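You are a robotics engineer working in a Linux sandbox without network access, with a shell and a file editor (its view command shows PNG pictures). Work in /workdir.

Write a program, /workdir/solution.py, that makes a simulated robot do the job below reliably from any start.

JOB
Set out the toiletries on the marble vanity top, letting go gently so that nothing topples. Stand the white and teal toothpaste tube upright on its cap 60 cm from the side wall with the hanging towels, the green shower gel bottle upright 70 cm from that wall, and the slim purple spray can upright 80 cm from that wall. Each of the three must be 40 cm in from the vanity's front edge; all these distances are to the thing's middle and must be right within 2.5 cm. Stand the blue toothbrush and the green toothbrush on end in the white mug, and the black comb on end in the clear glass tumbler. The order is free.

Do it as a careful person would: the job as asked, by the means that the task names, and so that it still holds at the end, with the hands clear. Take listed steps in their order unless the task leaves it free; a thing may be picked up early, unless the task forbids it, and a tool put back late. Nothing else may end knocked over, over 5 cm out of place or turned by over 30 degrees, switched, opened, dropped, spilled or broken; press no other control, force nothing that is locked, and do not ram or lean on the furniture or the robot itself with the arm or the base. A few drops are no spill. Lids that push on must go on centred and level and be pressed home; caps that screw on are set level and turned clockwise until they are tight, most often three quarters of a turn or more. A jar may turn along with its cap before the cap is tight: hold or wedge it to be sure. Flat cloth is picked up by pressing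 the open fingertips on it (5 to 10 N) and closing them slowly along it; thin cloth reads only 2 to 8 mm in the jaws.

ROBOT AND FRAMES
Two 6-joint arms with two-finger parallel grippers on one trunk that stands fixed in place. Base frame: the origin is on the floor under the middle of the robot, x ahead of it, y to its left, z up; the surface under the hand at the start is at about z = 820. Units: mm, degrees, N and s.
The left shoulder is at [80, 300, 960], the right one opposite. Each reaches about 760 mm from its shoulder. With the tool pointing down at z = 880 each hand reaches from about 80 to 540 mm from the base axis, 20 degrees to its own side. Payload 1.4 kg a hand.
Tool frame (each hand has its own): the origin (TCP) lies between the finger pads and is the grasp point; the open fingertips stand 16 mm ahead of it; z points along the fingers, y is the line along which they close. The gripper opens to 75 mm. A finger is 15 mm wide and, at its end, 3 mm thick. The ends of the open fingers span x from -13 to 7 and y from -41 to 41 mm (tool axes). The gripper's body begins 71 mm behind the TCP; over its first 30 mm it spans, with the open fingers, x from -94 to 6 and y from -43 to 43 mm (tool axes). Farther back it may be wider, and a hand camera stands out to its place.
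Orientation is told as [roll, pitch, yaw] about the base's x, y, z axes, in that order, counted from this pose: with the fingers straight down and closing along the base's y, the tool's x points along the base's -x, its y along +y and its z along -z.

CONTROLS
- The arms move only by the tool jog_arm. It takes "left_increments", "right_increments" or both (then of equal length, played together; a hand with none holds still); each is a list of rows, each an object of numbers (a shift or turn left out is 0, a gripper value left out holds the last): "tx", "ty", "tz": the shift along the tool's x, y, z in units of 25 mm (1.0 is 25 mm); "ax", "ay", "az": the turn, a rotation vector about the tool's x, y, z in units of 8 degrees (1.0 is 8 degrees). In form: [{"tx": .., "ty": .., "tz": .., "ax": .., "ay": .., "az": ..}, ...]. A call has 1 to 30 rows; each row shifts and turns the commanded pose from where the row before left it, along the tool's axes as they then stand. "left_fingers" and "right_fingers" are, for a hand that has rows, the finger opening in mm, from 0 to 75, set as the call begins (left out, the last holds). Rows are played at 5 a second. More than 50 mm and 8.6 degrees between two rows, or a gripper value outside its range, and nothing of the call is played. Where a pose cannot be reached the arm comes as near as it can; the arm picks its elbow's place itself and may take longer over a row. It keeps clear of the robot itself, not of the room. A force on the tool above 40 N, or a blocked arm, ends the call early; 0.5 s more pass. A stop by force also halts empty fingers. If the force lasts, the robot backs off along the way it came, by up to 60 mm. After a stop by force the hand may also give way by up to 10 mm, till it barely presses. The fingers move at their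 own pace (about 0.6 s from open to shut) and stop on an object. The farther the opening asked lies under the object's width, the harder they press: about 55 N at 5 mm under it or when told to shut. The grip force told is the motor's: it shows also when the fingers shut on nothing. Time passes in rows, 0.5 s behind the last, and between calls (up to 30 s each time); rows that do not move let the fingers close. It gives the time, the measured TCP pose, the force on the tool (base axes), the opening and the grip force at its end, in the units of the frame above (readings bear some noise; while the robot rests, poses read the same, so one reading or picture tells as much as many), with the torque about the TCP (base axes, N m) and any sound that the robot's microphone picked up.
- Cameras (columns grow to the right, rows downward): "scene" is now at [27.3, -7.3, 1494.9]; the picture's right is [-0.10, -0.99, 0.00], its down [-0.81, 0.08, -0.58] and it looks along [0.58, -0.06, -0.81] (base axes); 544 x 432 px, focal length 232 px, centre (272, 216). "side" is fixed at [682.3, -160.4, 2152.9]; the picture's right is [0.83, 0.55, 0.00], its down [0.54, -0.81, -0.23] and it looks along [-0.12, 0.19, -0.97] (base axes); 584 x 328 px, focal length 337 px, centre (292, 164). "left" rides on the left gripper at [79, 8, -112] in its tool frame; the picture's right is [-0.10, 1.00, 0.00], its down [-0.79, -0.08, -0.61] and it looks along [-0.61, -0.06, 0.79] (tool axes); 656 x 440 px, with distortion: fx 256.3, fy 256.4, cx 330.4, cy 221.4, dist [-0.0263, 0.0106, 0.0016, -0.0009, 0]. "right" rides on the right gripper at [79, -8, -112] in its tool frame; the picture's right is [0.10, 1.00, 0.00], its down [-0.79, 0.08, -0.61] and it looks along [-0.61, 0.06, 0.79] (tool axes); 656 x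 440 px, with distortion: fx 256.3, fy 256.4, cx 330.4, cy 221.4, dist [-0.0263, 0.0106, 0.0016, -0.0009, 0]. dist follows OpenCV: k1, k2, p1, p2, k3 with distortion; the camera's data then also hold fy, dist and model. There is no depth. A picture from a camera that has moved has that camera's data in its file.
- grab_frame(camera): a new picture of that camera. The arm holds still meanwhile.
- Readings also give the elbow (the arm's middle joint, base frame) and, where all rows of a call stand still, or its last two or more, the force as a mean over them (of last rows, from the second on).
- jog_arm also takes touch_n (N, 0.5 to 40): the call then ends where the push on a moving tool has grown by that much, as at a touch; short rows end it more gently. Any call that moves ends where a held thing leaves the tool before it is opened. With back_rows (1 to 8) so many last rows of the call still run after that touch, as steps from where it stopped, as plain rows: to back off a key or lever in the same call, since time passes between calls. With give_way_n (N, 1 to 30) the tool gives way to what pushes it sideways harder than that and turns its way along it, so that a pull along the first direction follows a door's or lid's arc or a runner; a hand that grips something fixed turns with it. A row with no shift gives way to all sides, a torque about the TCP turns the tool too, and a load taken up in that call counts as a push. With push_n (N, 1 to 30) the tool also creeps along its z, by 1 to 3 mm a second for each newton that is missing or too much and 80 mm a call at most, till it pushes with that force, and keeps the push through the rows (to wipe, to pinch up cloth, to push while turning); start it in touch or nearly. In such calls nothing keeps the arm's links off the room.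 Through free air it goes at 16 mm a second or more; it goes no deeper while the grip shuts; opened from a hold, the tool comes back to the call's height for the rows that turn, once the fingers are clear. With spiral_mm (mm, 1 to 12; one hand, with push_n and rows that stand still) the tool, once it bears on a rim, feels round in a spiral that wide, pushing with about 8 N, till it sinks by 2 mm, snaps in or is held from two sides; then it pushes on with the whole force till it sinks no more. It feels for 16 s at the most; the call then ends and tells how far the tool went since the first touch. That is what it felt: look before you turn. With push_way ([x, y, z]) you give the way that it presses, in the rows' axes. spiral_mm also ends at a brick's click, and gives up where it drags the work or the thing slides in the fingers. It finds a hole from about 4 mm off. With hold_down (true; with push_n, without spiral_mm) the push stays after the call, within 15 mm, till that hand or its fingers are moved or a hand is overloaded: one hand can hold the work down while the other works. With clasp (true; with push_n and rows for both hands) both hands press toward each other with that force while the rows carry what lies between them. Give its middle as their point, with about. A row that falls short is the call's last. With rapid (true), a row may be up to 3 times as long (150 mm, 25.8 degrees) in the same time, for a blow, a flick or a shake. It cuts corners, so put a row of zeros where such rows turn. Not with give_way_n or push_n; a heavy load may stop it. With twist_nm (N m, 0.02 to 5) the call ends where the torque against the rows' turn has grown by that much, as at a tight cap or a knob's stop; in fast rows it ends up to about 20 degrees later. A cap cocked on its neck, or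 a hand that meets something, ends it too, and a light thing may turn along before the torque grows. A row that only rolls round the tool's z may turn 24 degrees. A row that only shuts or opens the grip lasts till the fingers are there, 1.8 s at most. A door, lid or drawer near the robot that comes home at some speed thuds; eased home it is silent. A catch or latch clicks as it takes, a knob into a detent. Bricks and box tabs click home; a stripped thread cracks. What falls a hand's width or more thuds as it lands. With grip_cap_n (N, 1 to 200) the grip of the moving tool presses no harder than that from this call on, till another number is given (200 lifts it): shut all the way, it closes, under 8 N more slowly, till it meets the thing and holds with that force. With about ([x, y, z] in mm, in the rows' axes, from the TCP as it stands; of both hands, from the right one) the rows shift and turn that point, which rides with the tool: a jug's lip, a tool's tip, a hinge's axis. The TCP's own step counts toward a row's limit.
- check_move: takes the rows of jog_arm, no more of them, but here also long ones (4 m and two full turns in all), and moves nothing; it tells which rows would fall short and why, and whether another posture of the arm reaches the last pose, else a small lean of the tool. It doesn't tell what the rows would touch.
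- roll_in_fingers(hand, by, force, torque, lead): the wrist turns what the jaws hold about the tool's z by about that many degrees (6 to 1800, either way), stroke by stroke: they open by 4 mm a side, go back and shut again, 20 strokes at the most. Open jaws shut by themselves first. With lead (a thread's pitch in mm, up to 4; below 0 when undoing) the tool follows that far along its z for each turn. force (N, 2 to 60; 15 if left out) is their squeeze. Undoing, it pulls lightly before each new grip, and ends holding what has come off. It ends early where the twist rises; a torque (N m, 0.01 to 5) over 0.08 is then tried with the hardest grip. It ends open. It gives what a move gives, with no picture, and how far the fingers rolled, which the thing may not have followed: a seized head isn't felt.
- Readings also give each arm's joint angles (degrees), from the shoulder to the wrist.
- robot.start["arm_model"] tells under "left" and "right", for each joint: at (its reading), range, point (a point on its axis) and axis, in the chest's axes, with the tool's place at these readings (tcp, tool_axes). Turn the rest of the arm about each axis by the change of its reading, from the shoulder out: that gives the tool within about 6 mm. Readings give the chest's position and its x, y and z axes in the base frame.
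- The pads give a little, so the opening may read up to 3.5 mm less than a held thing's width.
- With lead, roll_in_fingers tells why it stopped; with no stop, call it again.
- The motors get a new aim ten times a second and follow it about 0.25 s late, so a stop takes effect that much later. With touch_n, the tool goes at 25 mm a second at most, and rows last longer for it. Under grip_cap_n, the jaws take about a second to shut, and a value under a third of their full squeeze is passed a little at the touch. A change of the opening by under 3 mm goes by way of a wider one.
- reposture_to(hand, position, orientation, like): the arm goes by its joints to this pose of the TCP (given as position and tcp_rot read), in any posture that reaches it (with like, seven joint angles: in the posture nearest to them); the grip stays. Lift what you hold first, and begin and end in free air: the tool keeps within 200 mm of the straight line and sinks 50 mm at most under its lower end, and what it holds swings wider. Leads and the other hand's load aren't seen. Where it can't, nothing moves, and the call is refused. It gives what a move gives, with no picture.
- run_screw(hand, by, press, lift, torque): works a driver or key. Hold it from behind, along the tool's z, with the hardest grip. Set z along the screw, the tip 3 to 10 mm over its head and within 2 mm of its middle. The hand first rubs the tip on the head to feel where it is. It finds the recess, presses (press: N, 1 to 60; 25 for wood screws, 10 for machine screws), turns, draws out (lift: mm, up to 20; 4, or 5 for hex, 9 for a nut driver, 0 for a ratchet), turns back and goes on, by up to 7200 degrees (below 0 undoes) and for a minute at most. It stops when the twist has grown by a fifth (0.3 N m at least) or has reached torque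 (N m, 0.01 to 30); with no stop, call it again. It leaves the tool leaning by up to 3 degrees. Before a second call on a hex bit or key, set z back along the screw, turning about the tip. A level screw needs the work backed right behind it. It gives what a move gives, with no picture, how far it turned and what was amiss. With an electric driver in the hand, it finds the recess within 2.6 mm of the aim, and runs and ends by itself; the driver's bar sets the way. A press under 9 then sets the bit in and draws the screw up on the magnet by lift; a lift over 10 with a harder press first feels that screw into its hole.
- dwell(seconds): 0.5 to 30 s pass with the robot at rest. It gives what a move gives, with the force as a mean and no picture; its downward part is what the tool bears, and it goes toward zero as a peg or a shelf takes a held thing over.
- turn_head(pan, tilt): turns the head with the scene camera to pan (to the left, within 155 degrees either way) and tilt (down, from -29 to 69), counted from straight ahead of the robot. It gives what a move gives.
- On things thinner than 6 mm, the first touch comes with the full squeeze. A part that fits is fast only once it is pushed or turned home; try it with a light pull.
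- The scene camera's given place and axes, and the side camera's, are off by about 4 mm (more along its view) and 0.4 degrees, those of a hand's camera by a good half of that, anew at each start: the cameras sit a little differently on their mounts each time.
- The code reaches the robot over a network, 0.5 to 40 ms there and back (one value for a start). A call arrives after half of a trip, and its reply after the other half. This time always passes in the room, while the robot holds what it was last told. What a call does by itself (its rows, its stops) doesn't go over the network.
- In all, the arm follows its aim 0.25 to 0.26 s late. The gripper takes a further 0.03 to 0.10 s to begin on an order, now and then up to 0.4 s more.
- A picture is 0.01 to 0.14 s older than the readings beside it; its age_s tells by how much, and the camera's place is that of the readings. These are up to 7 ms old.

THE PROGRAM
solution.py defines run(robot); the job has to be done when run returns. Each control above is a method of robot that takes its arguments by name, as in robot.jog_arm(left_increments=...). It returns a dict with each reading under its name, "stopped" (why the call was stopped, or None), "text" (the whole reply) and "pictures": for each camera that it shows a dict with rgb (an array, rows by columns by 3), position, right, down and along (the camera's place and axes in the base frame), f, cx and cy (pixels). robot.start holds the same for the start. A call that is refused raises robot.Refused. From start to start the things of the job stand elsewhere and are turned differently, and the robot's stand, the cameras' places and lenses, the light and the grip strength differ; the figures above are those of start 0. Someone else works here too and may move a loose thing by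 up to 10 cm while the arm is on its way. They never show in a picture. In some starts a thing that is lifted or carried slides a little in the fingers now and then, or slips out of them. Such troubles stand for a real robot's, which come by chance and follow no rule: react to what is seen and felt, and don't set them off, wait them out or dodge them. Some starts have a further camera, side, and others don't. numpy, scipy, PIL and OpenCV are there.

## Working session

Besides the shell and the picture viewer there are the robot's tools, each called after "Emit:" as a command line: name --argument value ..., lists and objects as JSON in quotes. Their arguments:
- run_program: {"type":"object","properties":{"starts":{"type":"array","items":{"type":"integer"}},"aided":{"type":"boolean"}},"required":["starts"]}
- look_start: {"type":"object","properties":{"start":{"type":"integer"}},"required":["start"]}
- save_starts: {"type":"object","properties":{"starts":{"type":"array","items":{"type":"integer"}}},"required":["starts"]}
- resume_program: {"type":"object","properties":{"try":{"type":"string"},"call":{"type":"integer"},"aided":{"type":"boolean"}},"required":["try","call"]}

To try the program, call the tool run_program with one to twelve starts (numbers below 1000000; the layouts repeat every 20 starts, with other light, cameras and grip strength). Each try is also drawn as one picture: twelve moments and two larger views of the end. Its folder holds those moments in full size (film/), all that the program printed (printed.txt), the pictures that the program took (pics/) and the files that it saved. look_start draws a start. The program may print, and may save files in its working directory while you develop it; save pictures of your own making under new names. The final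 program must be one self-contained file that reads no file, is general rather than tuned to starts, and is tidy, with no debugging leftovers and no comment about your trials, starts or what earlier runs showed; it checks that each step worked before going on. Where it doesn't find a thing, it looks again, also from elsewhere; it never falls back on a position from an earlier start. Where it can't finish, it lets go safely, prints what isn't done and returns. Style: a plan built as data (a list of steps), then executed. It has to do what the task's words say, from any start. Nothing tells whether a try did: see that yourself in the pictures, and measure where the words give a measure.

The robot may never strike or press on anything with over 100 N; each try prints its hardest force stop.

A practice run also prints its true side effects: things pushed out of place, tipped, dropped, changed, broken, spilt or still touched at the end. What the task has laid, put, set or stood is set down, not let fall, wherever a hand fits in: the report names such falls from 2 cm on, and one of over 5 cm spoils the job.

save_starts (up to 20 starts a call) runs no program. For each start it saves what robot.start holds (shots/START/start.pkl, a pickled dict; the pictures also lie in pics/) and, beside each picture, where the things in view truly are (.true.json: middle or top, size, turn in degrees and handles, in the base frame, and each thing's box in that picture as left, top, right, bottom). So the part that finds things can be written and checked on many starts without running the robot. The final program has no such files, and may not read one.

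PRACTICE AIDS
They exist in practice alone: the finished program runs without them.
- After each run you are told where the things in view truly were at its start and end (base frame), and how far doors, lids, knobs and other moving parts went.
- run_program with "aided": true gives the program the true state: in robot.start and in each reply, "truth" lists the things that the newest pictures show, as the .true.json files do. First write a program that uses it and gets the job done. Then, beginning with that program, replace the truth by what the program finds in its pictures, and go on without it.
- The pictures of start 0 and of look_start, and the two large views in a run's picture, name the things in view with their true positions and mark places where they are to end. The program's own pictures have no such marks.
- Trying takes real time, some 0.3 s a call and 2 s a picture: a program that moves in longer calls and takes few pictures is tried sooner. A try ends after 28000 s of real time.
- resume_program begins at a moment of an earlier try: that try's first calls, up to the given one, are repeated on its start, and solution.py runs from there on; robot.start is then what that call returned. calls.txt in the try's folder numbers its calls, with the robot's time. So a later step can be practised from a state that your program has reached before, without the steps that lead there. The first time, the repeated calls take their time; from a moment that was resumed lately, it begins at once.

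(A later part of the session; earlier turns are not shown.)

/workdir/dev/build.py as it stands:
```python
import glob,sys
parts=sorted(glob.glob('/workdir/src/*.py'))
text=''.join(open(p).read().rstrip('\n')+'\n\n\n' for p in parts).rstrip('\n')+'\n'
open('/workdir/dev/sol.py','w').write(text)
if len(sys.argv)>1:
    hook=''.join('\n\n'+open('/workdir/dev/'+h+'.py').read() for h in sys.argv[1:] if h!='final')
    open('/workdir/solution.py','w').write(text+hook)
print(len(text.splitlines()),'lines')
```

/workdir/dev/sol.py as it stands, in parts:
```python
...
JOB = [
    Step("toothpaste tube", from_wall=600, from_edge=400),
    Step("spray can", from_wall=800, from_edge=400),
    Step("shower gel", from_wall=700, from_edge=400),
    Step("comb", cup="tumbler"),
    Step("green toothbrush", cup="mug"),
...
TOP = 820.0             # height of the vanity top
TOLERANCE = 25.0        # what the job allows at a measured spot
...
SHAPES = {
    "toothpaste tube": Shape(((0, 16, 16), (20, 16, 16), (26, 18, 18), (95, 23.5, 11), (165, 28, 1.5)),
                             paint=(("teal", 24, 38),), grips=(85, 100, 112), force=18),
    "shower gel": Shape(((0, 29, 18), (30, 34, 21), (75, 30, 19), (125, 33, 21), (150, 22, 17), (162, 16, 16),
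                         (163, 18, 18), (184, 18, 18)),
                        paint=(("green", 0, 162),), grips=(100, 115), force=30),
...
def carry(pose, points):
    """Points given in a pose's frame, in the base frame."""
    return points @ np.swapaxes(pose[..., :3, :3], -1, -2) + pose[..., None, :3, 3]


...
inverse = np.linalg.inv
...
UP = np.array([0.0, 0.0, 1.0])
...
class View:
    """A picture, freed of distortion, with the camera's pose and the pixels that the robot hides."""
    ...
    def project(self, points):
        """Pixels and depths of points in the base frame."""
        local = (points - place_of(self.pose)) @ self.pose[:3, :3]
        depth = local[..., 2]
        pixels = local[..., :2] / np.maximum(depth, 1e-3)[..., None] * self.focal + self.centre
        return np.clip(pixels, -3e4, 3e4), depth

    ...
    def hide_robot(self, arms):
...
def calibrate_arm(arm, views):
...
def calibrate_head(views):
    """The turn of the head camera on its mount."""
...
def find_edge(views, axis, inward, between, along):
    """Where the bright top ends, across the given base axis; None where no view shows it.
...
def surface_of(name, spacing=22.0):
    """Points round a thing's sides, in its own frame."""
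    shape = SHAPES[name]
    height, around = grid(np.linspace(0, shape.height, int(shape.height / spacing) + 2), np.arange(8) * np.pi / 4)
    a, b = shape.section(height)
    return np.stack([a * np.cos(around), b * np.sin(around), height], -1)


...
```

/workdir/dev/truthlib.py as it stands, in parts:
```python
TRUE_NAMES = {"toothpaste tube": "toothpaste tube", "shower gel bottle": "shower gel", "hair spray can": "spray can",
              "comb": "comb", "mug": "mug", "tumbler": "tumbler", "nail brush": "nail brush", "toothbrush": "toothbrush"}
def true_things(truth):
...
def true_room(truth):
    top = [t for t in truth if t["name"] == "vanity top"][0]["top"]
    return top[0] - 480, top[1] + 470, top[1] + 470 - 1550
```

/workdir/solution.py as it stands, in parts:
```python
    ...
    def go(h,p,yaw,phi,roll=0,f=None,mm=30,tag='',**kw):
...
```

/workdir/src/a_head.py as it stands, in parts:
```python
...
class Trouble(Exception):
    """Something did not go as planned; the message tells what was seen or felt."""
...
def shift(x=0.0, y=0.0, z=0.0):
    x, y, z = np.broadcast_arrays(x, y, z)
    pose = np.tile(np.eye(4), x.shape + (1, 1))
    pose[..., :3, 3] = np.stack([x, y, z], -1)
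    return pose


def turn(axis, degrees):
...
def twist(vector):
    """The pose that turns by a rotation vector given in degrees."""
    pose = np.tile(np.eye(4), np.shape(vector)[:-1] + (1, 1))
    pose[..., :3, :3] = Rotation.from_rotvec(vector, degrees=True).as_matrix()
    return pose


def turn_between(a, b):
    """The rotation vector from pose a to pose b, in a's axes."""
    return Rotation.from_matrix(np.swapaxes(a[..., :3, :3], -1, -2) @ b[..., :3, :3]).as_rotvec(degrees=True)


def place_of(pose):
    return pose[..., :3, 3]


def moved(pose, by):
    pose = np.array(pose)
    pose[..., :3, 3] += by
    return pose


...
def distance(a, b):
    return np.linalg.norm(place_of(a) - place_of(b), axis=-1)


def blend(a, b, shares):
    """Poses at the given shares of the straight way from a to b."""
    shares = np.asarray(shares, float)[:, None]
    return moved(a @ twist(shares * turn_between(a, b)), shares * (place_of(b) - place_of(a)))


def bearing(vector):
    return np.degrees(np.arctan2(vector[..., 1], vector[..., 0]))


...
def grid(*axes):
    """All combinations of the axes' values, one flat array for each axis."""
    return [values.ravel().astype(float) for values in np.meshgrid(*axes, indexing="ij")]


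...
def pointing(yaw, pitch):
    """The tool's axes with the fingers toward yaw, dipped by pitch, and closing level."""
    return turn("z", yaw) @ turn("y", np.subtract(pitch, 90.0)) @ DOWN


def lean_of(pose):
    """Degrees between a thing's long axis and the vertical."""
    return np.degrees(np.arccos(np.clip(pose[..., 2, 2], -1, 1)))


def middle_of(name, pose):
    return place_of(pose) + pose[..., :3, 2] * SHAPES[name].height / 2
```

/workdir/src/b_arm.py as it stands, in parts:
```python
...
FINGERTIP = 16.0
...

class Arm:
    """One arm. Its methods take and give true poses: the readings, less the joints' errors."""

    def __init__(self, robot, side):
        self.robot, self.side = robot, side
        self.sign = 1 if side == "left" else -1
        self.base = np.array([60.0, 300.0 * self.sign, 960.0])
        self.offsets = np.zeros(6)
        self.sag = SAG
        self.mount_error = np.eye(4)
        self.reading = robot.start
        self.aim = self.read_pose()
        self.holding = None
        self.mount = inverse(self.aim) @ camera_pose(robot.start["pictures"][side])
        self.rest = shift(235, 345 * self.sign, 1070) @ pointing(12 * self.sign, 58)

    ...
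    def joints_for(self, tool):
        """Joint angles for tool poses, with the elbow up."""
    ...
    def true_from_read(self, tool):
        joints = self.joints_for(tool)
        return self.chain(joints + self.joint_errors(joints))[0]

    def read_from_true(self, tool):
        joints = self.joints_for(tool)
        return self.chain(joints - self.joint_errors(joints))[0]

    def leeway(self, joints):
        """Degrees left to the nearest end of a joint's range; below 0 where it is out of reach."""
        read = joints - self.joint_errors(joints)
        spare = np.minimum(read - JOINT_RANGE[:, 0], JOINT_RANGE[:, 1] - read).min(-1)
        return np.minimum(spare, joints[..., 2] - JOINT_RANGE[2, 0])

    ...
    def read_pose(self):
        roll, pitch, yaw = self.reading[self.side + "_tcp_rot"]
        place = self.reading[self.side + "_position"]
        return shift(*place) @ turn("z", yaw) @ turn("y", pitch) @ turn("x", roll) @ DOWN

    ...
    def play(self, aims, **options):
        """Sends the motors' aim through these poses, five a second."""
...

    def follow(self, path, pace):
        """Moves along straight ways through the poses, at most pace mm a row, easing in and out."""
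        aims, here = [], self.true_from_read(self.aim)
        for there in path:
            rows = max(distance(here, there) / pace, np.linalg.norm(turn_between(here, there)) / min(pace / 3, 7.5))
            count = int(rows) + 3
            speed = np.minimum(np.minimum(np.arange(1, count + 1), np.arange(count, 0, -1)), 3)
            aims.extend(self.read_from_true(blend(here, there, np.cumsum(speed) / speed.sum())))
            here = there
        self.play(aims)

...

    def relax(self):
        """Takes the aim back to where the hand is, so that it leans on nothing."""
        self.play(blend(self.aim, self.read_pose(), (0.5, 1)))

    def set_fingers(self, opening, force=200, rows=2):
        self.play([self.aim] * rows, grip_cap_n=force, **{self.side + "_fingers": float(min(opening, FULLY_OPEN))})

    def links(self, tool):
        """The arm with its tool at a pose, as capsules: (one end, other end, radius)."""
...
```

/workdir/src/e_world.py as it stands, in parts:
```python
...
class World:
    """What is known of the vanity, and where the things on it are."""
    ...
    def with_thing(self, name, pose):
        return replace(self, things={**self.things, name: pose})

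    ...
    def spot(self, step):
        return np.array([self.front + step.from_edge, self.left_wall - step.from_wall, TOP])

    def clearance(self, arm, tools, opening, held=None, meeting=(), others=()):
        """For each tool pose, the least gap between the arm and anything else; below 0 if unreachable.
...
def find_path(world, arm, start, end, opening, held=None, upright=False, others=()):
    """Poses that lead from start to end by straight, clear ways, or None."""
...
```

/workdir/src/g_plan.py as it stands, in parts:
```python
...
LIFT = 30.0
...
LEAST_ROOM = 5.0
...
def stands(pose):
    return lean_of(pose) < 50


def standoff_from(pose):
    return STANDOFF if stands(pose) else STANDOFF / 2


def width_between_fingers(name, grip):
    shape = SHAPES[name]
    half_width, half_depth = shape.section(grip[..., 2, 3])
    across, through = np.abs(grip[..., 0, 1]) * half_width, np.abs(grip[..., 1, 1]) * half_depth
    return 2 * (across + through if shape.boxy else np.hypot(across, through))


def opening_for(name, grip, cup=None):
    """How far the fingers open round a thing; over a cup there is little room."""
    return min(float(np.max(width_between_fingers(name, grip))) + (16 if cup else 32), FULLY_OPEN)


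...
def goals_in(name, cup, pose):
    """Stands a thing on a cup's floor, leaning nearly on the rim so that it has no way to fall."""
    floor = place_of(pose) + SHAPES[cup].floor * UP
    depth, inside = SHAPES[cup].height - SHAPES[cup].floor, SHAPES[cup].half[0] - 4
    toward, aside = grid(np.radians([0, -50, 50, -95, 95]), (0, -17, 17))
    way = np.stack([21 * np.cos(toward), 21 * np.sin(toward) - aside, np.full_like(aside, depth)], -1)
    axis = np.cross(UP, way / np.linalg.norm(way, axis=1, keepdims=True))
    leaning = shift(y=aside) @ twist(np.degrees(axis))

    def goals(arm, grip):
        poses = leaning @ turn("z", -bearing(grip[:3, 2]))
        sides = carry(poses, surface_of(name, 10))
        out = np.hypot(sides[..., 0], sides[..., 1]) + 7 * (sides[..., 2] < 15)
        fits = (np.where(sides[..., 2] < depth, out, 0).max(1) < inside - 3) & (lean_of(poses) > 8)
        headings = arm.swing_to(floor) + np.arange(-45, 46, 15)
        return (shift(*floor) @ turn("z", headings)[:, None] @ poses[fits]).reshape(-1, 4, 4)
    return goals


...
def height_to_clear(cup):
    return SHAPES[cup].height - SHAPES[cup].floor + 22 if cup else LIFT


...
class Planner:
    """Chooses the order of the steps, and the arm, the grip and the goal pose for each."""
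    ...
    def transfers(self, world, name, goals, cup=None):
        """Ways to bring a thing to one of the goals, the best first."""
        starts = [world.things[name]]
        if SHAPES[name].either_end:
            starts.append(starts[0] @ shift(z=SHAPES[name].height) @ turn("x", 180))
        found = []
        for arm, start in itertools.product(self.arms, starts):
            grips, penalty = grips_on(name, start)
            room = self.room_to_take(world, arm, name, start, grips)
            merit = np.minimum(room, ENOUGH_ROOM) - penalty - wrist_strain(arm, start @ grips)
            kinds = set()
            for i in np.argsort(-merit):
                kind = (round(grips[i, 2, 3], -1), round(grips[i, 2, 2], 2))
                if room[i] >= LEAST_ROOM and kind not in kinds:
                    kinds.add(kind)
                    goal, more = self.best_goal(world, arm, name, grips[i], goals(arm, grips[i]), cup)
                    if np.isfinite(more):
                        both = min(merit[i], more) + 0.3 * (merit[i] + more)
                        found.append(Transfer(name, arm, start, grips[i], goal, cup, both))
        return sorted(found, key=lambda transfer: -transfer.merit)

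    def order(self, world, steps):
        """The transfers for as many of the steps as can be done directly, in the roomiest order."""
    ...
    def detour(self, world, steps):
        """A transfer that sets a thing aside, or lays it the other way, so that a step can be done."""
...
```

```bash
cd /workdir; df -h . | tail -1; python - <<'EOF'
s=open('/workdir/src/g_plan.py').read()
s=s.replace('''    toward, aside = grid(np.radians([0, -50, 50, -95, 95]), (0, -17, 17))
    way = np.stack([21 * np.cos(toward), 21 * np.sin(toward) - aside, np.full_like(aside, depth)], -1)''','''    toward, aside = grid(np.radians([0, -50, 50, -95, 95, 180]), (0, -17, 17))
    way = np.stack([21 * np.cos(toward), 21 * np.sin(toward) - aside, np.full_like(aside, depth)], -1)''')
s=s.replace("np.arange(-45, 46, 15)","np.arange(-75, 76, 15)")
s=s.replace("if room[i] >= LEAST_ROOM and kind not in kinds:","if room[i] >= LEAST_ROOM and kind not in kinds and len(found) < enough:").replace("            kinds = set()\n","            kinds, enough = set(), len(found) + 4\n")
open('/workdir/src/g_plan.py','w').write(s)

s=open('/workdir/src/b_arm.py').read()
a=s.index("    def follow"); b=s.index("    def relax")
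s=s[:a]+'''    def follow(self, path, pace=36):
        """Moves along straight ways through the poses, at most pace mm a row."""
        aims, here = [], self.true_from_read(self.aim)
        for there in path:
            aims.extend(self.read_from_true(eased(here, there, pace)))
            here = there
        self.play(aims)

    def settle(self, target, within=2.0, pace=12):
        """Goes straight to a pose near by, pushing the aim past it until the soft joints have got there."""
        for attempt in range(5):
            gap = distance(self.pose, target)
            if gap < within and np.linalg.norm(turn_between(self.pose, target)) < within / 2:
                return
            if attempt and gap > 20:
                raise Trouble(f"the {self.side} hand stays {gap:.0f} mm short of its aim")
            wanted, read = self.read_from_true(target), self.read_pose()
            aim = moved(self.aim @ twist(turn_between(read, wanted)), place_of(wanted) - place_of(read))
            self.play(eased(self.aim, aim, pace))

    def feel_down(self, farthest):
        """Sinks in small steps until the hand no longer follows; tells whether it met something."""
        start = self.pose[2, 3]
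        for count in range(int(farthest / 4) + 10):
            before = self.pose[2, 3]
            self.play([moved(self.aim, -4 * UP)])
            sunk = start - self.pose[2, 3]
            if before - self.pose[2, 3] < 1 and (sunk > 3 or count > 4):
                return True
            if sunk > farthest:
                break
        return False

'''+s[b:]
s=s.replace('''class Arm:''','''def eased(start, end, pace):
    """The poses of a straight move, one for each row, that begins and ends gently."""
    count = int(max(distance(start, end) / pace, np.linalg.norm(turn_between(start, end)) / min(pace / 3, 7.5)))
    count += 3 if count else 1
    speed = np.minimum(np.minimum(np.arange(1, count + 1), np.arange(count, 0, -1)), 3)
    return blend(start, end, np.cumsum(speed) / speed.sum())


class Arm:''',1)
s=s.replace("        self.holding = None\n","")
open('/workdir/src/b_arm.py','w').write(s)
EOF
cat > src/f_eyes.py <<'EOF'
class Eyes:
    """Takes pictures and places them in the base frame."""

    def __init__(self, robot, arms):
        self.robot, self.arms = robot, arms
        self.head_error = np.eye(4)

    def from_hand(self, arm):
        view = View(self.robot.grab_frame(camera=arm.side)["pictures"][arm.side], arm)
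        view.pose = arm.true_from_read(view.read_pose @ inverse(arm.mount)) @ arm.mount @ arm.mount_error
        view.hide_robot(self.arms)
        return view

    def from_head(self, pan, tilt):
        self.robot.turn_head(pan=float(pan), tilt=float(tilt))
        view = View(self.robot.grab_frame(camera="scene")["pictures"]["scene"])
        view.pose = view.read_pose @ self.head_error
        view.hide_robot(self.arms)
        return view
EOF
cat > src/h_work.py <<'EOF'
# ---------------------------------------------------------------- doing the job

HEAD_LOOKS = [(5, 50), (35, 45), (-22, 50)]     # pan and tilt
MOST_TRANSFERS = 30


class Worker:
    """Does the job's steps one by one, and checks each."""

    def __init__(self, robot):
        self.arms = [Arm(robot, "left"), Arm(robot, "right")]
        self.eyes = Eyes(robot, self.arms)
        self.planner = Planner(self.arms)
        self.world = None

    # -------- getting to know the place

    def get_bearings(self):
        """Parks the arms, calibrates them and the head, and measures the vanity. Gives the views taken."""
        for arm in self.arms:
            arm.follow([moved(arm.pose, 95 * UP), arm.rest])
        views = [self.eyes.from_head(*look) for look in HEAD_LOOKS]
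        self.eyes.head_error = calibrate_head(views)
        self.measure_vanity(views)
        for arm in self.arms:
            s = arm.sign
            tour = [shift(270, 210 * s, 1050) @ pointing(-25 * s, 74), shift(330, 210 * s, 1110) @ pointing(-40 * s, 35),
                    shift(380, 330 * s, 1140) @ pointing(0, 15)]
            if s > 0:
                beside_wall = shift(self.world.front + 60, self.world.left_wall - 300, 1080)
                tour += [beside_wall @ pointing(55, 48), moved(beside_wall, (-100, 0, 0)) @ pointing(50, 60)]
            own = []
            for pose in tour + [arm.rest]:
                arm.follow([pose])
                own.append(self.eyes.from_hand(arm))
            calibrate_arm(arm, own)
            views += own
        self.measure_vanity(views)
        return views

    def measure_vanity(self, views):
        front = find_edge(views, 0, 1, (150, 550), (-400, 600))
        if front is None:
            raise Trouble("the vanity's front edge is not to be seen")
        left = find_edge(views, 1, -1, (650, 1300), (front + 30, front + 600))
        right = find_edge(views, 1, 1, (-1000, -450), (front + 20, front + 400))
        if left is None:
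            raise Trouble("the wall with the towels is not to be seen")
        self.world = World(front, left, -480 if right is None else right)

    # -------- moving

    def travel(self, arm, target, held=None):
        """Goes to a pose by a clear way; held is the name of what the hand carries, and the grip on it."""
        others = [link for other in self.arms if other is not arm for link in other.links(other.pose)]
        load = held and (held[0], inverse(held[1]))
        upright = bool(held) and lean_of(arm.pose @ load[1]) < 15 and lean_of(target @ load[1]) < 5
        path = find_path(self.world, arm, arm.pose, target, arm.opening, load, upright, others)
        if path is None:
            raise Trouble(f"no clear way for the {arm.side} arm")
        arm.follow(path, 24 if held else 36)

    def park(self, *arms):
        for arm in arms:
            if distance(arm.pose, arm.rest) > 40:
                self.travel(arm, arm.rest)

    def take(self, move):
        """Grasps a thing and lifts it. Gives the grip, or None if the thing is not where it was."""
        arm, name = move.arm, move.thing
        back = shift(z=-standoff_from(move.start))
        arm.set_fingers(opening_for(name, move.grip))
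        self.travel(arm, move.start @ move.grip @ back)
        arm.settle(move.start @ move.grip @ back, within=6)
        pose = self.look_again(arm, name, move.start)
        if distance(pose @ move.grip, move.start @ move.grip) > 18:
            return None
        tool = pose @ move.grip
        if stands(pose):
            arm.settle(tool @ shift(z=-60), within=3)
            arm.settle(tool)
        else:
            arm.settle(moved(tool, 14 * UP))
            if not arm.feel_down(17 if tool[2, 3] > TOP + FINGERTIP + 3 else 32):
                pass
        arm.set_fingers(0, SHAPES[name].force, rows=7)
        grip = inverse(pose) @ arm.pose
        grip = grip @ shift(y=(inverse(grip) @ shift(z=grip[2, 3]))[1, 3])
        self.check_grip(arm, name, grip)
        arm.relax()
        arm.follow([moved(arm.pose, (LIFT + 12) * UP)], pace=8)
        self.check_grip(arm, name, grip)
        return grip

    @staticmethod
    def check_grip(arm, name, grip):
        width = width_between_fingers(name, grip)
        if not max(0.5 * width - 3, 1.0) < arm.opening < width + 14:
            raise Trouble(f"the fingers stand at {arm.opening:.0f} mm on the {name}, which is {width:.0f} mm wide")

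    def put(self, move, grip):
        """Carries a held thing to its goal, sets it down and lets go."""
        arm, name, goal = move.arm, move.thing, move.goal
        clear = height_to_clear(move.cup) * UP
        self.travel(arm, moved(goal, clear) @ grip, (name, grip))
        self.check_grip(arm, name, grip)
        grip = self.look_in_hand(arm, name, grip)
        if move.cup:
            before = self.world.things[move.cup]
            goal = moved(goal, place_of(self.look_again(arm, move.cup, before)) - place_of(before))
        arm.settle(moved(goal, clear) @ grip, within=3)
        arm.settle(moved(goal, 12 * UP) @ grip, pace=8)
        if not arm.feel_down(35):
            raise Trouble(f"the {name} meets nothing to stand on")
        self.check_grip(arm, name, grip)
        self.let_go(arm, name, grip, move.cup)

    def let_go(self, arm, name, grip, cup=None):
        pose = arm.pose @ inverse(grip)
        arm.relax()
        arm.set_fingers(arm.opening + 6, SHAPES[name].force, rows=3)
        arm.set_fingers(opening_for(name, grip, cup), rows=3)
        self.world = self.world.with_thing(name, pose)
        arm.settle(arm.pose @ shift(z=-standoff_from(pose)), within=15)
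        self.look_again(arm, name, pose)

    def carry_out(self, move):
        self.park(*(arm for arm in self.arms if arm is not move.arm))
        grip = self.take(move)
        if grip is not None:
            self.put(move, grip)

    # -------- the job

    def is_done(self, step):
        pose = self.world.things.get(step.thing)
        if pose is None or not stands(pose):
            return False
        if step.cup:
            return step.cup in self.world.things and np.hypot(*(place_of(pose) - place_of(self.world.things[step.cup]))[:2]) < 40
        return np.abs(place_of(pose) - self.world.spot(step))[:2].max() < 0.6 * TOLERANCE

    def work_through(self, steps):
        for _ in range(MOST_TRANSFERS):
            left = [step for step in steps if not self.is_done(step)]
            if not left:
                return
            plan = self.planner.order(self.world, left) or [self.planner.detour(self.world, left)]
            if plan[0] is None:
                return
            self.carry_out(plan[0])


def run(robot):
    worker = Worker(robot)
    worker.survey(worker.get_bearings())
    worker.work_through(JOB)
    worker.park(*worker.arms)
EOF
cat > dev/log.py <<'EOF'
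import pickle, time, traceback
np.set_printoptions(precision=1, suppress=True, linewidth=200)
LOG, SHOTS, STATE = open("log.txt", "w"), [], {"truth": [], "tag": "", "t": 0}


def say(*a):
    print("%6.1f" % STATE["t"], *a, file=LOG, flush=True)


class Proxy:
    def __init__(self, robot):
        self._r, self.start, self.Refused = robot, robot.start, robot.Refused

    def __getattr__(self, name):
        def call(**kw):
            r = getattr(self._r, name)(**kw)
            STATE["t"] = r.get("t", STATE["t"])
            STATE["n"] = STATE.get("n", 0) + 1
            if name == "grab_frame":
                STATE["truth"] = r.get("truth", [])
            odd = {k: v for k, v in r.items() if any(w in k for w in ("sound", "heard", "reach")) or (k == "stopped" and v)}
            if odd:
                say("   !!", name, odd)
            if name == "jog_arm" and not odd and any(w in r["text"] for w in ("thud", "click", "slip", "left the")):
                say("   !!text", r["text"][-300:])
            return r
        return call


def spy(cls, name, after):
    old = getattr(cls, name)

    def new(self, *a, **k):
        out = old(self, *a, **k)
        after(self, out, *a, **k)
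        return out
    setattr(cls, name, new)


def keep_view(self, view, *a):
    w = STATE.get("worker")
    SHOTS.append(dict(view=view, truth=STATE["truth"], tag=STATE["tag"], t=STATE["t"], n=STATE["n"], world=w.world and dict(w.world.__dict__),
                      tools=[(a.pose, a.opening) for a in self.arms], extra=STATE.get("extra")))


spy(Eyes, "from_hand", keep_view)
spy(Eyes, "from_head", keep_view)
spy(Arm, "feel_down", lambda s, out, far: say("   feel", out, place_of(s.pose), "lag", place_of(s.read_pose()) - place_of(s.aim)))
spy(Arm, "set_fingers", lambda s, out, *a, **k: say("   fingers", np.round(a, 0), s.opening))
spy(Arm, "settle", lambda s, out, t, **k: say("   settle", place_of(t), "miss", place_of(s.pose) - place_of(t), turn_between(t, s.pose)) if distance(s.pose, t) > k.get("within", 2) else None)
_carry_out = Worker.carry_out


def carry_out(self, m):
    a, b = m.start @ m.grip, m.goal @ m.grip
    say("MOVE call", STATE["n"], m.thing, m.arm.side, "merit %.0f" % m.merit, place_of(a), "%d/%d" % (bearing(a[:3, 2]), lean_of(a) - 90), "->", place_of(b), "%d/%d" % (bearing(b[:3, 2]), lean_of(b) - 90), m.cup)
    return _carry_out(self, m)


Worker.carry_out = carry_out
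_init = Worker.__init__


def init(self, robot):
    STATE["worker"] = self
    _init(self, robot)


Worker.__init__ = init
_run = run


def run(robot):
    t0 = time.time()
    try:
        _run(Proxy(robot))
    except Exception:
        say(traceback.format_exc())
        print(traceback.format_exc()[-400:])
    w = STATE["worker"]
    say("END real %.0f s" % (time.time() - t0), "calls", STATE["n"])
    out = []
    for s in SHOTS:
        v = s.pop("view")
        s.update(png=cv2.imencode(".png", v.rgb)[1], free=np.packbits(v.free > 0.5), focal=v.focal, centre=v.centre, pose=v.pose, read_pose=v.read_pose, arm=v.arm and v.arm.side)
        out.append(s)
    arms = [dict(offsets=a.offsets, sag=a.sag, mount=a.mount, mount_error=a.mount_error) for a in w.arms]
    pickle.dump(dict(shots=out, arms=arms, start={k: v for k, v in robot.start.items() if k != "pictures"}), open("log.pkl", "wb"))
EOF
cat > dev/aided.py <<'EOF'
def _survey(self, views):
    truth = {}
    for s in SHOTS[-len(views):]:
        truth.update({(t["name"], str(t.get("centre"))): t for t in s["truth"]})
    truth = list(truth.values())
    say("room error", np.array([self.world.front, self.world.left_wall, self.world.right_wall]) - true_room(truth), [(a.offsets, round(a.sag, 3)) for a in self.arms])
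    self.world.things.update(true_things(truth))
    self.world.things["basin"] = shift(self.world.front + 430, self.world.left_wall - 1140, TOP)


def _show(name):
    return [(t["centre"], t["yaw"], t["tilt"], t["foot_top_z"]) + tuple(t[k] for k in t if k not in ("name", "centre", "yaw", "tilt", "foot_top_z", "size", "box")) for t in STATE["truth"] if TRUE_NAMES.get(t["name"], "?") in name]


def _look_again(self, arm, name, guess):
    STATE["tag"], STATE["extra"] = "again " + name, guess
    self.eyes.from_hand(arm)
    shown = _show(name)
    if not shown:
        self.eyes.from_head(5, 50)
    say("   look", name, middle_of(name, guess), _show(name))
    found = [p for n, p in true_things(STATE["truth"]).items() if n.split()[-1] == name.split()[-1]]
    pose = min(found, key=lambda p: np.linalg.norm(middle_of(name, p) - middle_of(name, guess)))
    if not SHAPES[name].stands and stands(guess):
        pose = guess
    elif stands(guess):
        pose = moved(guess, place_of(pose) - place_of(guess))
    elif pose[:3, 2] @ guess[:3, 2] < 0 and SHAPES[name].either_end:
        pose = pose @ shift(z=SHAPES[name].height) @ turn("x", 180)
    self.world = self.world.with_thing(name, pose)
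    return pose


def _look_in_hand(self, arm, name, grip):
    STATE["tag"], STATE["extra"] = "hand " + name, arm.pose @ inverse(grip)
    self.eyes.from_hand(arm)
    say("   inhand", name, middle_of(name, STATE["extra"]), "lean %.0f" % lean_of(STATE["extra"]), _show(name), arm.opening)
    return grip


Worker.survey, Worker.look_again, Worker.look_in_hand = _survey, _look_again, _look_in_hand
EOF
python dev/build.py truthlib log aided
python - <<'EOF'
import sys; sys.path.insert(0,'/workdir/dev')
from t_plan import *
for s in (0,8,5):
  r,w=load(s)
  for arm in [Arm(r,h) for h in ('left','right')]:
    s=arm.sign
    tour = [moved(arm.pose,95*UP),arm.rest,shift(270, 210 * s, 1050) @ pointing(-25 * s, 74), shift(330, 210 * s, 1110) @ pointing(-40 * s, 35), shift(380, 330 * s, 1140) @ pointing(0, 15)]
    if s>0:
        b = shift(w.front + 60, w.left_wall - 300, 1080); tour += [b @ pointing(55, 48), moved(b, (-100, 0, 0)) @ pointing(50, 60)]
    tour.append(arm.rest)
    print([ (round(w.clearance(arm,blend(a,b,np.linspace(0,1,9)),75).min()),round(arm.leeway(arm.joints_for(b)))) for a,b in zip(tour,tour[1:])])
EOF
```

```text
/dev/vda        252G  1.7G   80G   3% /
1057 lines
[(30, 13), (30, 8), (30, 37), (30, 49), (30, 10), (30, 10), (30, 13)]
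[(30, 13), (30, 8), (30, 37), (30, 49), (30, 13)]
[(30, 13), (30, 8), (30, 37), (30, 49), (30, 37), (30, 19), (30, 13)]
[(30, 13), (30, 8), (30, 37), (30, 49), (30, 13)]
[(30, 13), (30, 8), (30, 37), (30, 49), (30, 13), (30, 5), (30, 13)]
[(30, 13), (30, 8), (30, 37), (30, 49), (30, 13)]
```

Emit:
run_program --starts '[20,23]' --aided true

```text
start 20: the program ran to its end; ended at 232 s after 165 calls; force stops 0; side effects: none; picture: runs/006_start20/film.png
truly, at the start (base frame, mm): shower gel bottle middle [736.0, 210.0, 908.0], turned 0.0 degrees; vanity top top [880.0, 480.0, 820.0], turned -90.0 degrees; hair spray can middle [620.0, 66.0, 897.0], turned 64.0 degrees; toothpaste tube middle [597.0, 241.0, 902.0], turned 164.0 degrees; toothbrush middle [520.0, 23.0, 828.0], turned -90.0 degrees; mug middle [616.0, -53.0, 867.0], turned 30.0 degrees; toothbrush middle [450.0, 23.0, 828.0], turned -90.0 degrees; comb middle [445.0, -203.0, 822.0], turned 66.0 degrees; tumbler middle [577.0, -358.0, 866.0], turned -27.0 degrees; right vanity drawer middle [516.0, -278.0, 732.0], slid to 0.0 (shut 0.0, open 300.0); middle vanity drawer middle [517.0, 260.0, 733.0], slid to 0.0 (shut 0.0, open 300.0); lid middle [620.0, 66.0, 964.0], turned 64.0 degrees; nail brush middle [700.0, 453.0, 837.0], turned -90.0 degrees; shower gel bottle flip lid middle [736.0, 210.0, 1000.0], turned to -0.0 degrees (shut 0.0, open 150.0); door lever middle [125.0, -619.0, 972.0], turned to -0.0 degrees (shut 0.0, open 35.0)
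truly, at the end (base frame, mm): shower gel bottle middle [807.0, 262.0, 908.0], turned -3.0 degrees; vanity top top [880.0, 480.0, 820.0], turned -90.0 degrees; hair spray can middle [806.0, 161.0, 897.0], turned 106.0 degrees; toothpaste tube middle [806.0, 363.0, 902.0], turned -175.0 degrees; toothbrush middle [523.0, 23.0, 828.0], turned -89.0 degrees; mug middle [616.0, -53.0, 867.0], turned 30.0 degrees; toothbrush middle [450.0, 23.0, 828.0], turned -90.0 degrees; comb middle [600.0, -364.0, 906.0], turned -13.0 degrees; tumbler middle [577.0, -358.0, 866.0], turned -27.0 degrees; middle vanity drawer middle [517.0, 260.0, 733.0], slid to 0.0 (shut 0.0, open 300.0); right vanity drawer middle [516.0, -278.0, 732.0], slid to 0.0 (shut 0.0, open 300.0); door lever middle [125.0, -619.0, 972.0], turned to -0.0 degrees (shut 0.0, open 35.0); lid middle [806.0, 161.0, 964.0], turned 106.0 degrees; shower gel bottle flip lid middle [807.0, 261.0, 1000.0], turned to -0.0 degrees (shut 0.0, open 150.0); light switch middle [389.0, -590.0, 1392.0], turned to 5.0 degrees (shut -5.0, open 5.0)
truly, parts that move: right vanity drawer slides from 0 (shut) to 300 (open) mm: 0 at the start, 0 to 0 on the way, 0 at the end; middle vanity drawer slides from 0 (shut) to 300 (open) mm: 0 at the start, 0 to 0 on the way, 0 at the end; shower gel bottle flip lid turns from 0 (shut) to 150 (open) degrees: -0 at the start, -0 to -0 on the way, -0 at the end; door lever turns from 0 (shut) to 35 (open) degrees: -0 at the start, -0 to -0 on the way, -0 at the end; light switch turns from -5 (shut) to 5 (open) degrees: 5 at the start, 5 to 5 on the way, 5 at the end; fan switch turns from -5 (shut) to 5 (open) degrees: -5 at the start, -5 to -5 on the way, -5 at the end; latch bolt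 slides from 0 (shut) to 14 (open) mm: -0 at the start, -0 to -0 on the way, -0 at the end; left vanity drawer slides from 0 (shut) to 220 (open) mm: 0 at the start, 0 to 0 on the way, 0 at the end
8, in carry_out
    grip = self.take(move)
  File "solution.py", line 988, in take
    self.check_grip(arm, name, grip)
    ~~~~~~~~~~~~~~~^^^^^^^^^^^^^^^^^
  File "solution.py", line 998, in check_grip
    raise Trouble(f"the fingers stand at {arm.opening:.0f} mm on the {name}, which is {width:.0f} mm wide")
<run_path>.Trouble: the fingers stand at 0 mm on the blue toothbrush, which is 8 mm wide

start 23: the program ran to its end; ended at 55 s after 35 calls; force stops 0; side effects: toothpaste tube is still touched; picture: runs/006_start23/film.png
truly, at the start (base frame, mm): shower gel bottle middle [689.0, 267.0, 908.0], turned 0.0 degrees; vanity top top [830.0, 530.0, 820.0], turned -90.0 degrees; hair spray can middle [545.0, 73.0, 897.0], turned 14.0 degrees; toothpaste tube middle [585.0, 198.0, 902.0], turned -159.0 degrees; toothbrush middle [470.0, 55.0, 828.0], turned -90.0 degrees; mug middle [523.0, -188.0, 867.0], turned -137.0 degrees; toothbrush middle [400.0, 55.0, 828.0], turned -90.0 degrees; comb middle [373.0, -144.0, 822.0], turned -81.0 degrees; tumbler middle [526.0, -333.0, 866.0], turned 64.0 degrees; middle vanity drawer middle [467.0, 310.0, 733.0], slid to 0.0 (shut 0.0, open 300.0); right vanity drawer middle [466.0, -228.0, 732.0], slid to 0.0 (shut 0.0, open 300.0); lid middle [545.0, 73.0, 964.0], turned 14.0 degrees; shower gel bottle flip lid middle [689.0, 267.0, 1000.0], turned to -0.0 degrees (shut 0.0, open 150.0); nail brush middle [650.0, 485.0, 837.0], turned -90.0 degrees; door lever middle [75.0, -569.0, 972.0],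 turned to -0.0 degrees (shut 0.0, open 35.0)
truly, at the end (base frame, mm): shower gel bottle middle [689.0, 267.0, 908.0], turned 0.0 degrees; vanity top top [830.0, 530.0, 820.0], turned -90.0 degrees; hair spray can middle [545.0, 73.0, 897.0], turned 14.0 degrees; toothpaste tube middle [594.0, 182.0, 904.0], turned -160.0 degrees; toothbrush middle [470.0, 55.0, 828.0], turned -90.0 degrees; mug middle [523.0, -188.0, 867.0], turned -137.0 degrees; toothbrush middle [400.0, 55.0, 828.0], turned -90.0 degrees; comb middle [373.0, -144.0, 822.0], turned -81.0 degrees; tumbler middle [526.0, -333.0, 866.0], turned 64.0 degrees; shower gel bottle flip lid middle [689.0, 267.0, 1000.0], turned to -0.0 degrees (shut 0.0, open 150.0); lid middle [545.0, 73.0, 964.0], turned 14.0 degrees; middle vanity drawer middle [467.0, 310.0, 733.0], slid to 0.0 (shut 0.0, open 300.0); door lever middle [75.0, -569.0, 972.0], turned to -0.0 degrees (shut 0.0, open 35.0); nail brush middle [650.0, 485.0, 837.0], turned -90.0 degrees; light switch middle [339.0, -540.0, 1392.0], turned to 5.0 degrees (shut -5.0, open 5.0); fan switch middle [377.0, -540.0, 1392.0], turned to -5.0 degrees (shut -5.0, open 5.0)
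truly, parts that move: middle vanity drawer slides from 0 (shut) to 300 (open) mm: 0 at the start, 0 to 0 on the way, 0 at the end; right vanity drawer slides from 0 (shut) to 300 (open) mm: 0 at the start, 0 to 0 on the way, 0 at the end; shower gel bottle flip lid turns from 0 (shut) to 150 (open) degrees: -0 at the start, -0 to -0 on the way, -0 at the end; door lever turns from 0 (shut) to 35 (open) degrees: -0 at the start, -0 to -0 on the way, -0 at the end; light switch turns from -5 (shut) to 5 (open) degrees: 5 at the start, 5 to 5 on the way, 5 at the end; fan switch turns from -5 (shut) to 5 (open) degrees: -5 at the start, -5 to -5 on the way, -5 at the end; left vanity drawer slides from 0 (shut) to 220 (open) mm: 0 at the start, 0 to 0 on the way, 0 at the end
, in carry_out
    grip = self.take(move)
  File "solution.py", line 988, in take
    self.check_grip(arm, name, grip)
    ~~~~~~~~~~~~~~~^^^^^^^^^^^^^^^^^
  File "solution.py", line 998, in check_grip
    raise Trouble(f"the fingers stand at {arm.opening:.0f} mm on the {name}, which is {width:.0f} mm wide")
<run_path>.Trouble: the fingers stand at 0 mm on the toothpaste tube, which is 47 mm wide
```

```bash
cd /workdir; grep -v "^ *File\|^    [a-z_~^]\|Traceback" runs/006_start20/log.txt | cut -c1-230; echo; grep -v "^ *File\|^    [a-z_~^]\|Traceback" runs/006_start23/log.txt | cut -c1-230; tail -8 runs/006_start23/calls.txt | cut -c1-250
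```

```text
  35.1 room error [ 3.9 12.  -3.9] [(array([-1.2, -0.1, -0.1, -1.7,  3.4, -0.4]), np.float64(0.047)), (array([ 0.7, -0.1, -0.1, -1.2, -1.7,  3.7]), np.float64(0.079))]
  35.1 MOVE call 28 toothpaste tube left merit 36 [597. 241. 932.] -16/8 -> [803.9 362.  932. ] 4/8 None
  41.1    fingers [49.] 48.9
  43.9    look toothpaste tube [597.  241.  902.5] [([597.0, 241.0, 902.0], 164.0, 0, [820.0, 985.0])]
  52.3    fingers [ 0 18] 18.0
  59.2    inhand toothpaste tube [797.5 358.9 919.8] lean 3 [([797.0, 358.0, 920.0], -176.0, 3, [836.0, 1004.0])] 18.0
  66.7    feel True [805.3 363.2 929.9] lag [-2.8 -2.1 -2.9]
  68.9    fingers [24. 18.] 24.2
  70.6    fingers [50.] 49.7
  73.3    look toothpaste tube [805.2 363.2 902.7] [([806.0, 363.0, 902.0], -175.0, 0, [820.0, 985.0])]
  73.3 MOVE call 52 shower gel left merit 33 [736. 210. 935.] 0/8 -> [803.9 262.  935. ] -2/8 None
  76.7    fingers [73.] 72.9
  79.4    look shower gel [736. 210. 912.] [([736.0, 210.0, 908.0], 0.0, 0, [820.0, 995.0])]
  90.1    fingers [ 0 30] 41.0
  94.9    inhand shower gel [793.8 260.5 914.3] lean 5 [([793.0, 259.0, 909.0], -2.0, 4, [819.0, 999.0])] 41.0
  99.7    settle [802.8 262.  961.5] miss [-0.3  1.  -3.9] [-0.   0.4  0.1]
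 108.2    feel True [802.9 262.2 932.9] lag [ -6.2   0.3 -22.1]
 110.4    fingers [47. 30.] 46.9
 111.7    fingers [73.] 72.9
 114.4    look shower gel [804.1 262.1 913.4] [([807.0, 262.0, 908.0], -3.0, 0, [820.0, 995.0])]
 114.4 MOVE call 86 spray can left merit 24 [620.  66. 932.] -48/8 -> [803.9 162.  932. ] -10/8 None
 116.9    fingers [75.] 72.9
 119.2    look spray can [620.  66. 903.] [([620.0, 66.0, 897.0], 64.0, 0, [820.0, 974.0])]
 128.2    fingers [ 0. 25.] 47.5
 135.1    inhand spray can [797.9 159.7 923. ] lean 2 [([796.0, 159.0, 898.0], 105.0, 2, [820.0, 976.0])] 47.3
 142.4    settle [804.1 161.9 942.3] miss [-0.1  0.7  6.2] [-0.2  0.   0.1]
 146.8    feel True [806.2 162.6 947. ] lag [ 4.2 -2.6 42.7]
 150.8    fingers [53. 25.] 52.8
 152.1    fingers [75.] 74.5
 154.9    look spray can [807.  162.5 919.7] [([806.0, 161.0, 897.0], 106.0, 0, [820.0, 974.0])]
 154.9 MOVE call 116 comb right merit 37 [ 456.2 -177.9  836. ] 133/90 -> [ 593.3 -359.8  949.7] -6/15 tumbler
 169.1    fingers [72.] 71.9
 172.5    look comb [ 445. -203.  822.] [([445.0, -203.0, 822.0], 66.0, 0, [820.0, 824.0])]
 177.4    settle [ 456.2 -177.9  850. ] miss [-1.2 -0.3 -2.5] [-0.3  0.3 -0.1]
 183.2    feel True [ 459.5 -176.4  830.7] lag [ 2.7 -0.1 10.2]
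 186.8    fingers [ 0. 25.] 39.0
 194.7    inhand comb [ 600.2 -358.1 1022.9] lean 15 [([601.0, -360.0, 1026.0], -5.0, 75, [941.0, 1111.0])] 39.0
 194.7    look tumbler [ 577. -358.  866.] [([577.0, -358.0, 866.0], -27.0, 0, [820.0, 912.0])]
 202.3    feel True [ 601.3 -361.6  944.6] lag [2.3 1.3 7.3]
 204.5    fingers [45. 25.] 44.8
 205.8    fingers [56.] 55.8
 208.6    look comb [ 601.7 -361.6  914.2] [([600.0, -364.0, 906.0], -13.0, 56, [832.0, 980.0])]
 208.6 MOVE call 151 blue toothbrush left merit 16 [515.5   6.  835. ] 0/66 -> [593.7 -82.2 938.6] -33/8 mug
 216.6    fingers [40.] 39.5
 220.6    look blue toothbrush [520.  23. 825.] [([520.0, 23.0, 828.0], -90.0, 0, [820.0, 837.0], [[520.0, 61.0, 824.0]]), ([450.0, 23.0, 828.0], -90.0, 0, [820.0, 837.0], [[450.0, 61.0, 824.0]])]
 228.2    feel True [514.9   6.  842.3] lag [-1.8 -0.7  3.2]
 231.9    fingers [ 0. 25.] 0.0
<run_path>.Trouble: the fingers stand at 0 mm on the blue toothbrush, which is 8 mm wide

 231.9 END real 331 s calls 165

  34.7 room error [-8.3  3.6 -6.4] [(array([-0.7,  0.2,  0.4,  4.3, -0.9, -5.1]), np.float64(0.091)), (array([ 1. ,  0. ,  0.1,  0.6, -2.9, -0.9]), np.float64(0.083))]
  34.7 MOVE call 28 toothpaste tube left merit 28 [585. 198. 920.] -69/14 -> [741.7 403.6 920. ] 8/14 None
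  40.4    fingers [75.] 75.0
  44.0    look toothpaste tube [585.  198.  902.5] [([585.0, 198.0, 902.0], -159.0, 0, [820.0, 985.0])]
  54.8    fingers [ 0 18] 0.5
<run_path>.Trouble: the fingers stand at 0 mm on the toothpaste tube, which is 47 mm wide

  54.8 END real 77 s calls 35
28 34.7 s grab_frame
29 40.4 s jog_arm
30 44.0 s jog_arm
31 44.0 s grab_frame
32 45.8 s jog_arm
33 47.8 s jog_arm
34 48.5 s jog_arm
35 54.8 s jog_arm
```

View /workdir/runs/006_start23/film.png

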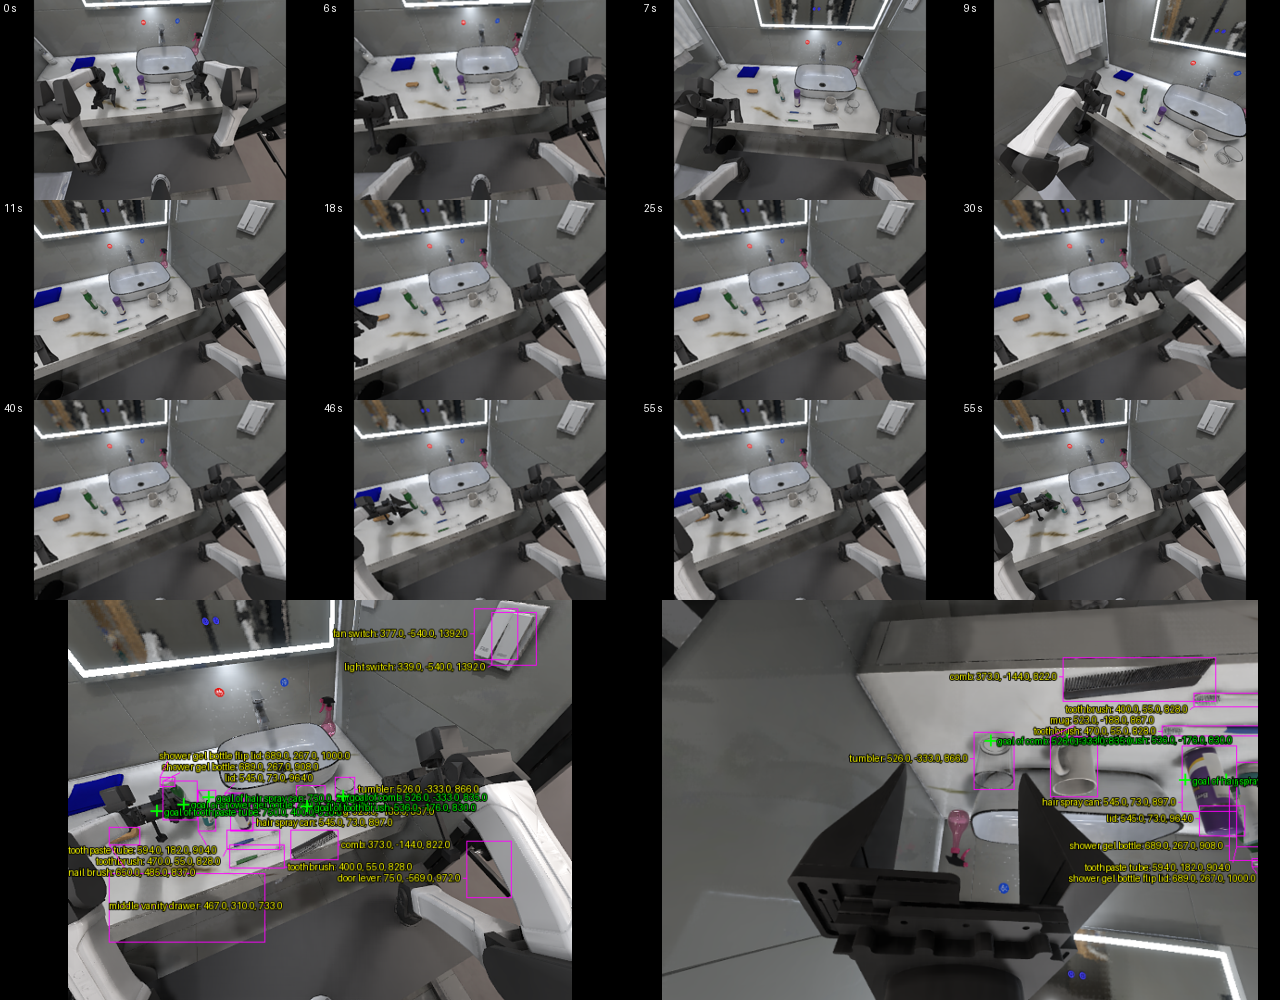

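```bash
cd /workdir; cat > dev/lib.py <<'EOF'
import sys,pickle,time,json,glob; sys.path.insert(0,'/workdir/dev')
from sol import *
exec(open('/workdir/dev/truthlib.py').read())
np.set_printoptions(precision=1,suppress=True,linewidth=200)
class R: pass
def load_run(run):
    d=pickle.load(open(glob.glob(f'/workdir/runs/{run}*/log.pkl')[0],'rb'))
    r=R(); r.start=pickle.load(open('/workdir/shots/0/start.pkl','rb')); arms={}
    for h,a in zip(('left','right'),d['arms']):
        arms[h]=Arm(r,h); arms[h].__dict__.update(a)
    for s in d['shots']:
        rgb=cv2.imdecode(s['png'],1); P=s['read_pose']
        v=View(dict(rgb=rgb,f=s['focal'][0],fy=s['focal'][1],cx=s['centre'][0]+.5,cy=s['centre'][1]+.5,position=P[:3,3],right=P[:3,0],down=P[:3,1],along=P[:3,2]),arms.get(s['arm']))
        v.pose=s['pose']; v.free=np.unpackbits(s['free'])[:rgb.shape[0]*rgb.shape[1]].reshape(rgb.shape[:2]).astype(np.float32); s['view']=v
    return d['shots'],arms,d
def draw(v,things,z=1,im=None,col=(255,0,0)):
    if im is None: im=cv2.resize(v.rgb,None,fx=z,fy=z,interpolation=cv2.INTER_CUBIC)
    for n,p in things.items():
        sh=SHAPES[n]; t=np.linspace(0,2*np.pi,40); m=np.zeros(im.shape[:2],np.uint8); rings=[]
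        for h,a,b in sh.profile:
            c,s=np.cos(t),np.sin(t)
            if sh.boxy: c,s=np.sign(c)*abs(c)**.4,np.sign(s)*abs(s)**.4
            px,dep=v.project(carry(p,np.stack([a*c,b*s,h+0*t],-1))); rings.append(((px+.5)*z-.5,dep))
        if min(d.min() for _,d in rings)<10: continue
        for a,b in zip(rings,rings[1:]): cv2.fillConvexPoly(m,cv2.convexHull(np.vstack([a[0],b[0]]).round().astype(np.int32)),1)
        cs,_=cv2.findContours(m,cv2.RETR_EXTERNAL,cv2.CHAIN_APPROX_NONE)
        for c in cs:
            for q in c[::3,0]: im[q[1],q[0]]=col
    return im
def crop(v,name,pose,size=300,things=None,col=(255,0,0),more=None):
    px,_=v.project(carry(pose,surface_of(name))); c=(px.min(0)+px.max(0))/2; half=min(max((px.max(0)-px.min(0)).max()/2*1.25,20),230); z=size/2/half
    w=View.__new__(View); w.__dict__.update(v.__dict__); M=np.array([[z,0,size/2-z*c[0]],[0,z,size/2-z*c[1]]])
    w.rgb=cv2.warpAffine(v.rgb,M,(size,size),flags=cv2.INTER_CUBIC); w.focal=v.focal*z; w.centre=M[:,:2]@v.centre+M[:,2]
    im=draw(w,{name:pose} if things is None else things,col=col)
    if more: im=draw(w,more,im=im,col=(0,255,255))
    return np.ascontiguousarray(im[::-1,::-1] if v.arm else im)
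def sheet(ims,cols,path):
    ims=list(ims); ims+= [np.zeros_like(ims[0])]*(-len(ims)%cols)
    cv2.imwrite('/workdir/pics/'+path,np.vstack([np.hstack(ims[i:i+cols]) for i in range(0,len(ims),cols)])[...,::-1])
EOF
python - <<'EOF'
import sys; sys.path.insert(0,'/workdir/dev')
from lib import *
ims=[]
for run in ('006_start23','006_start20'):
    S,arms,d=load_run(run)
    for s in S:
        if s['tag']:
            n=s['tag'].split(' ',1)[1]; p=s['extra']
            ims.append(crop(s['view'],n,p,320))
sheet(ims,4,'o.png'); print(len(ims))
EOF
```

```text
15
```

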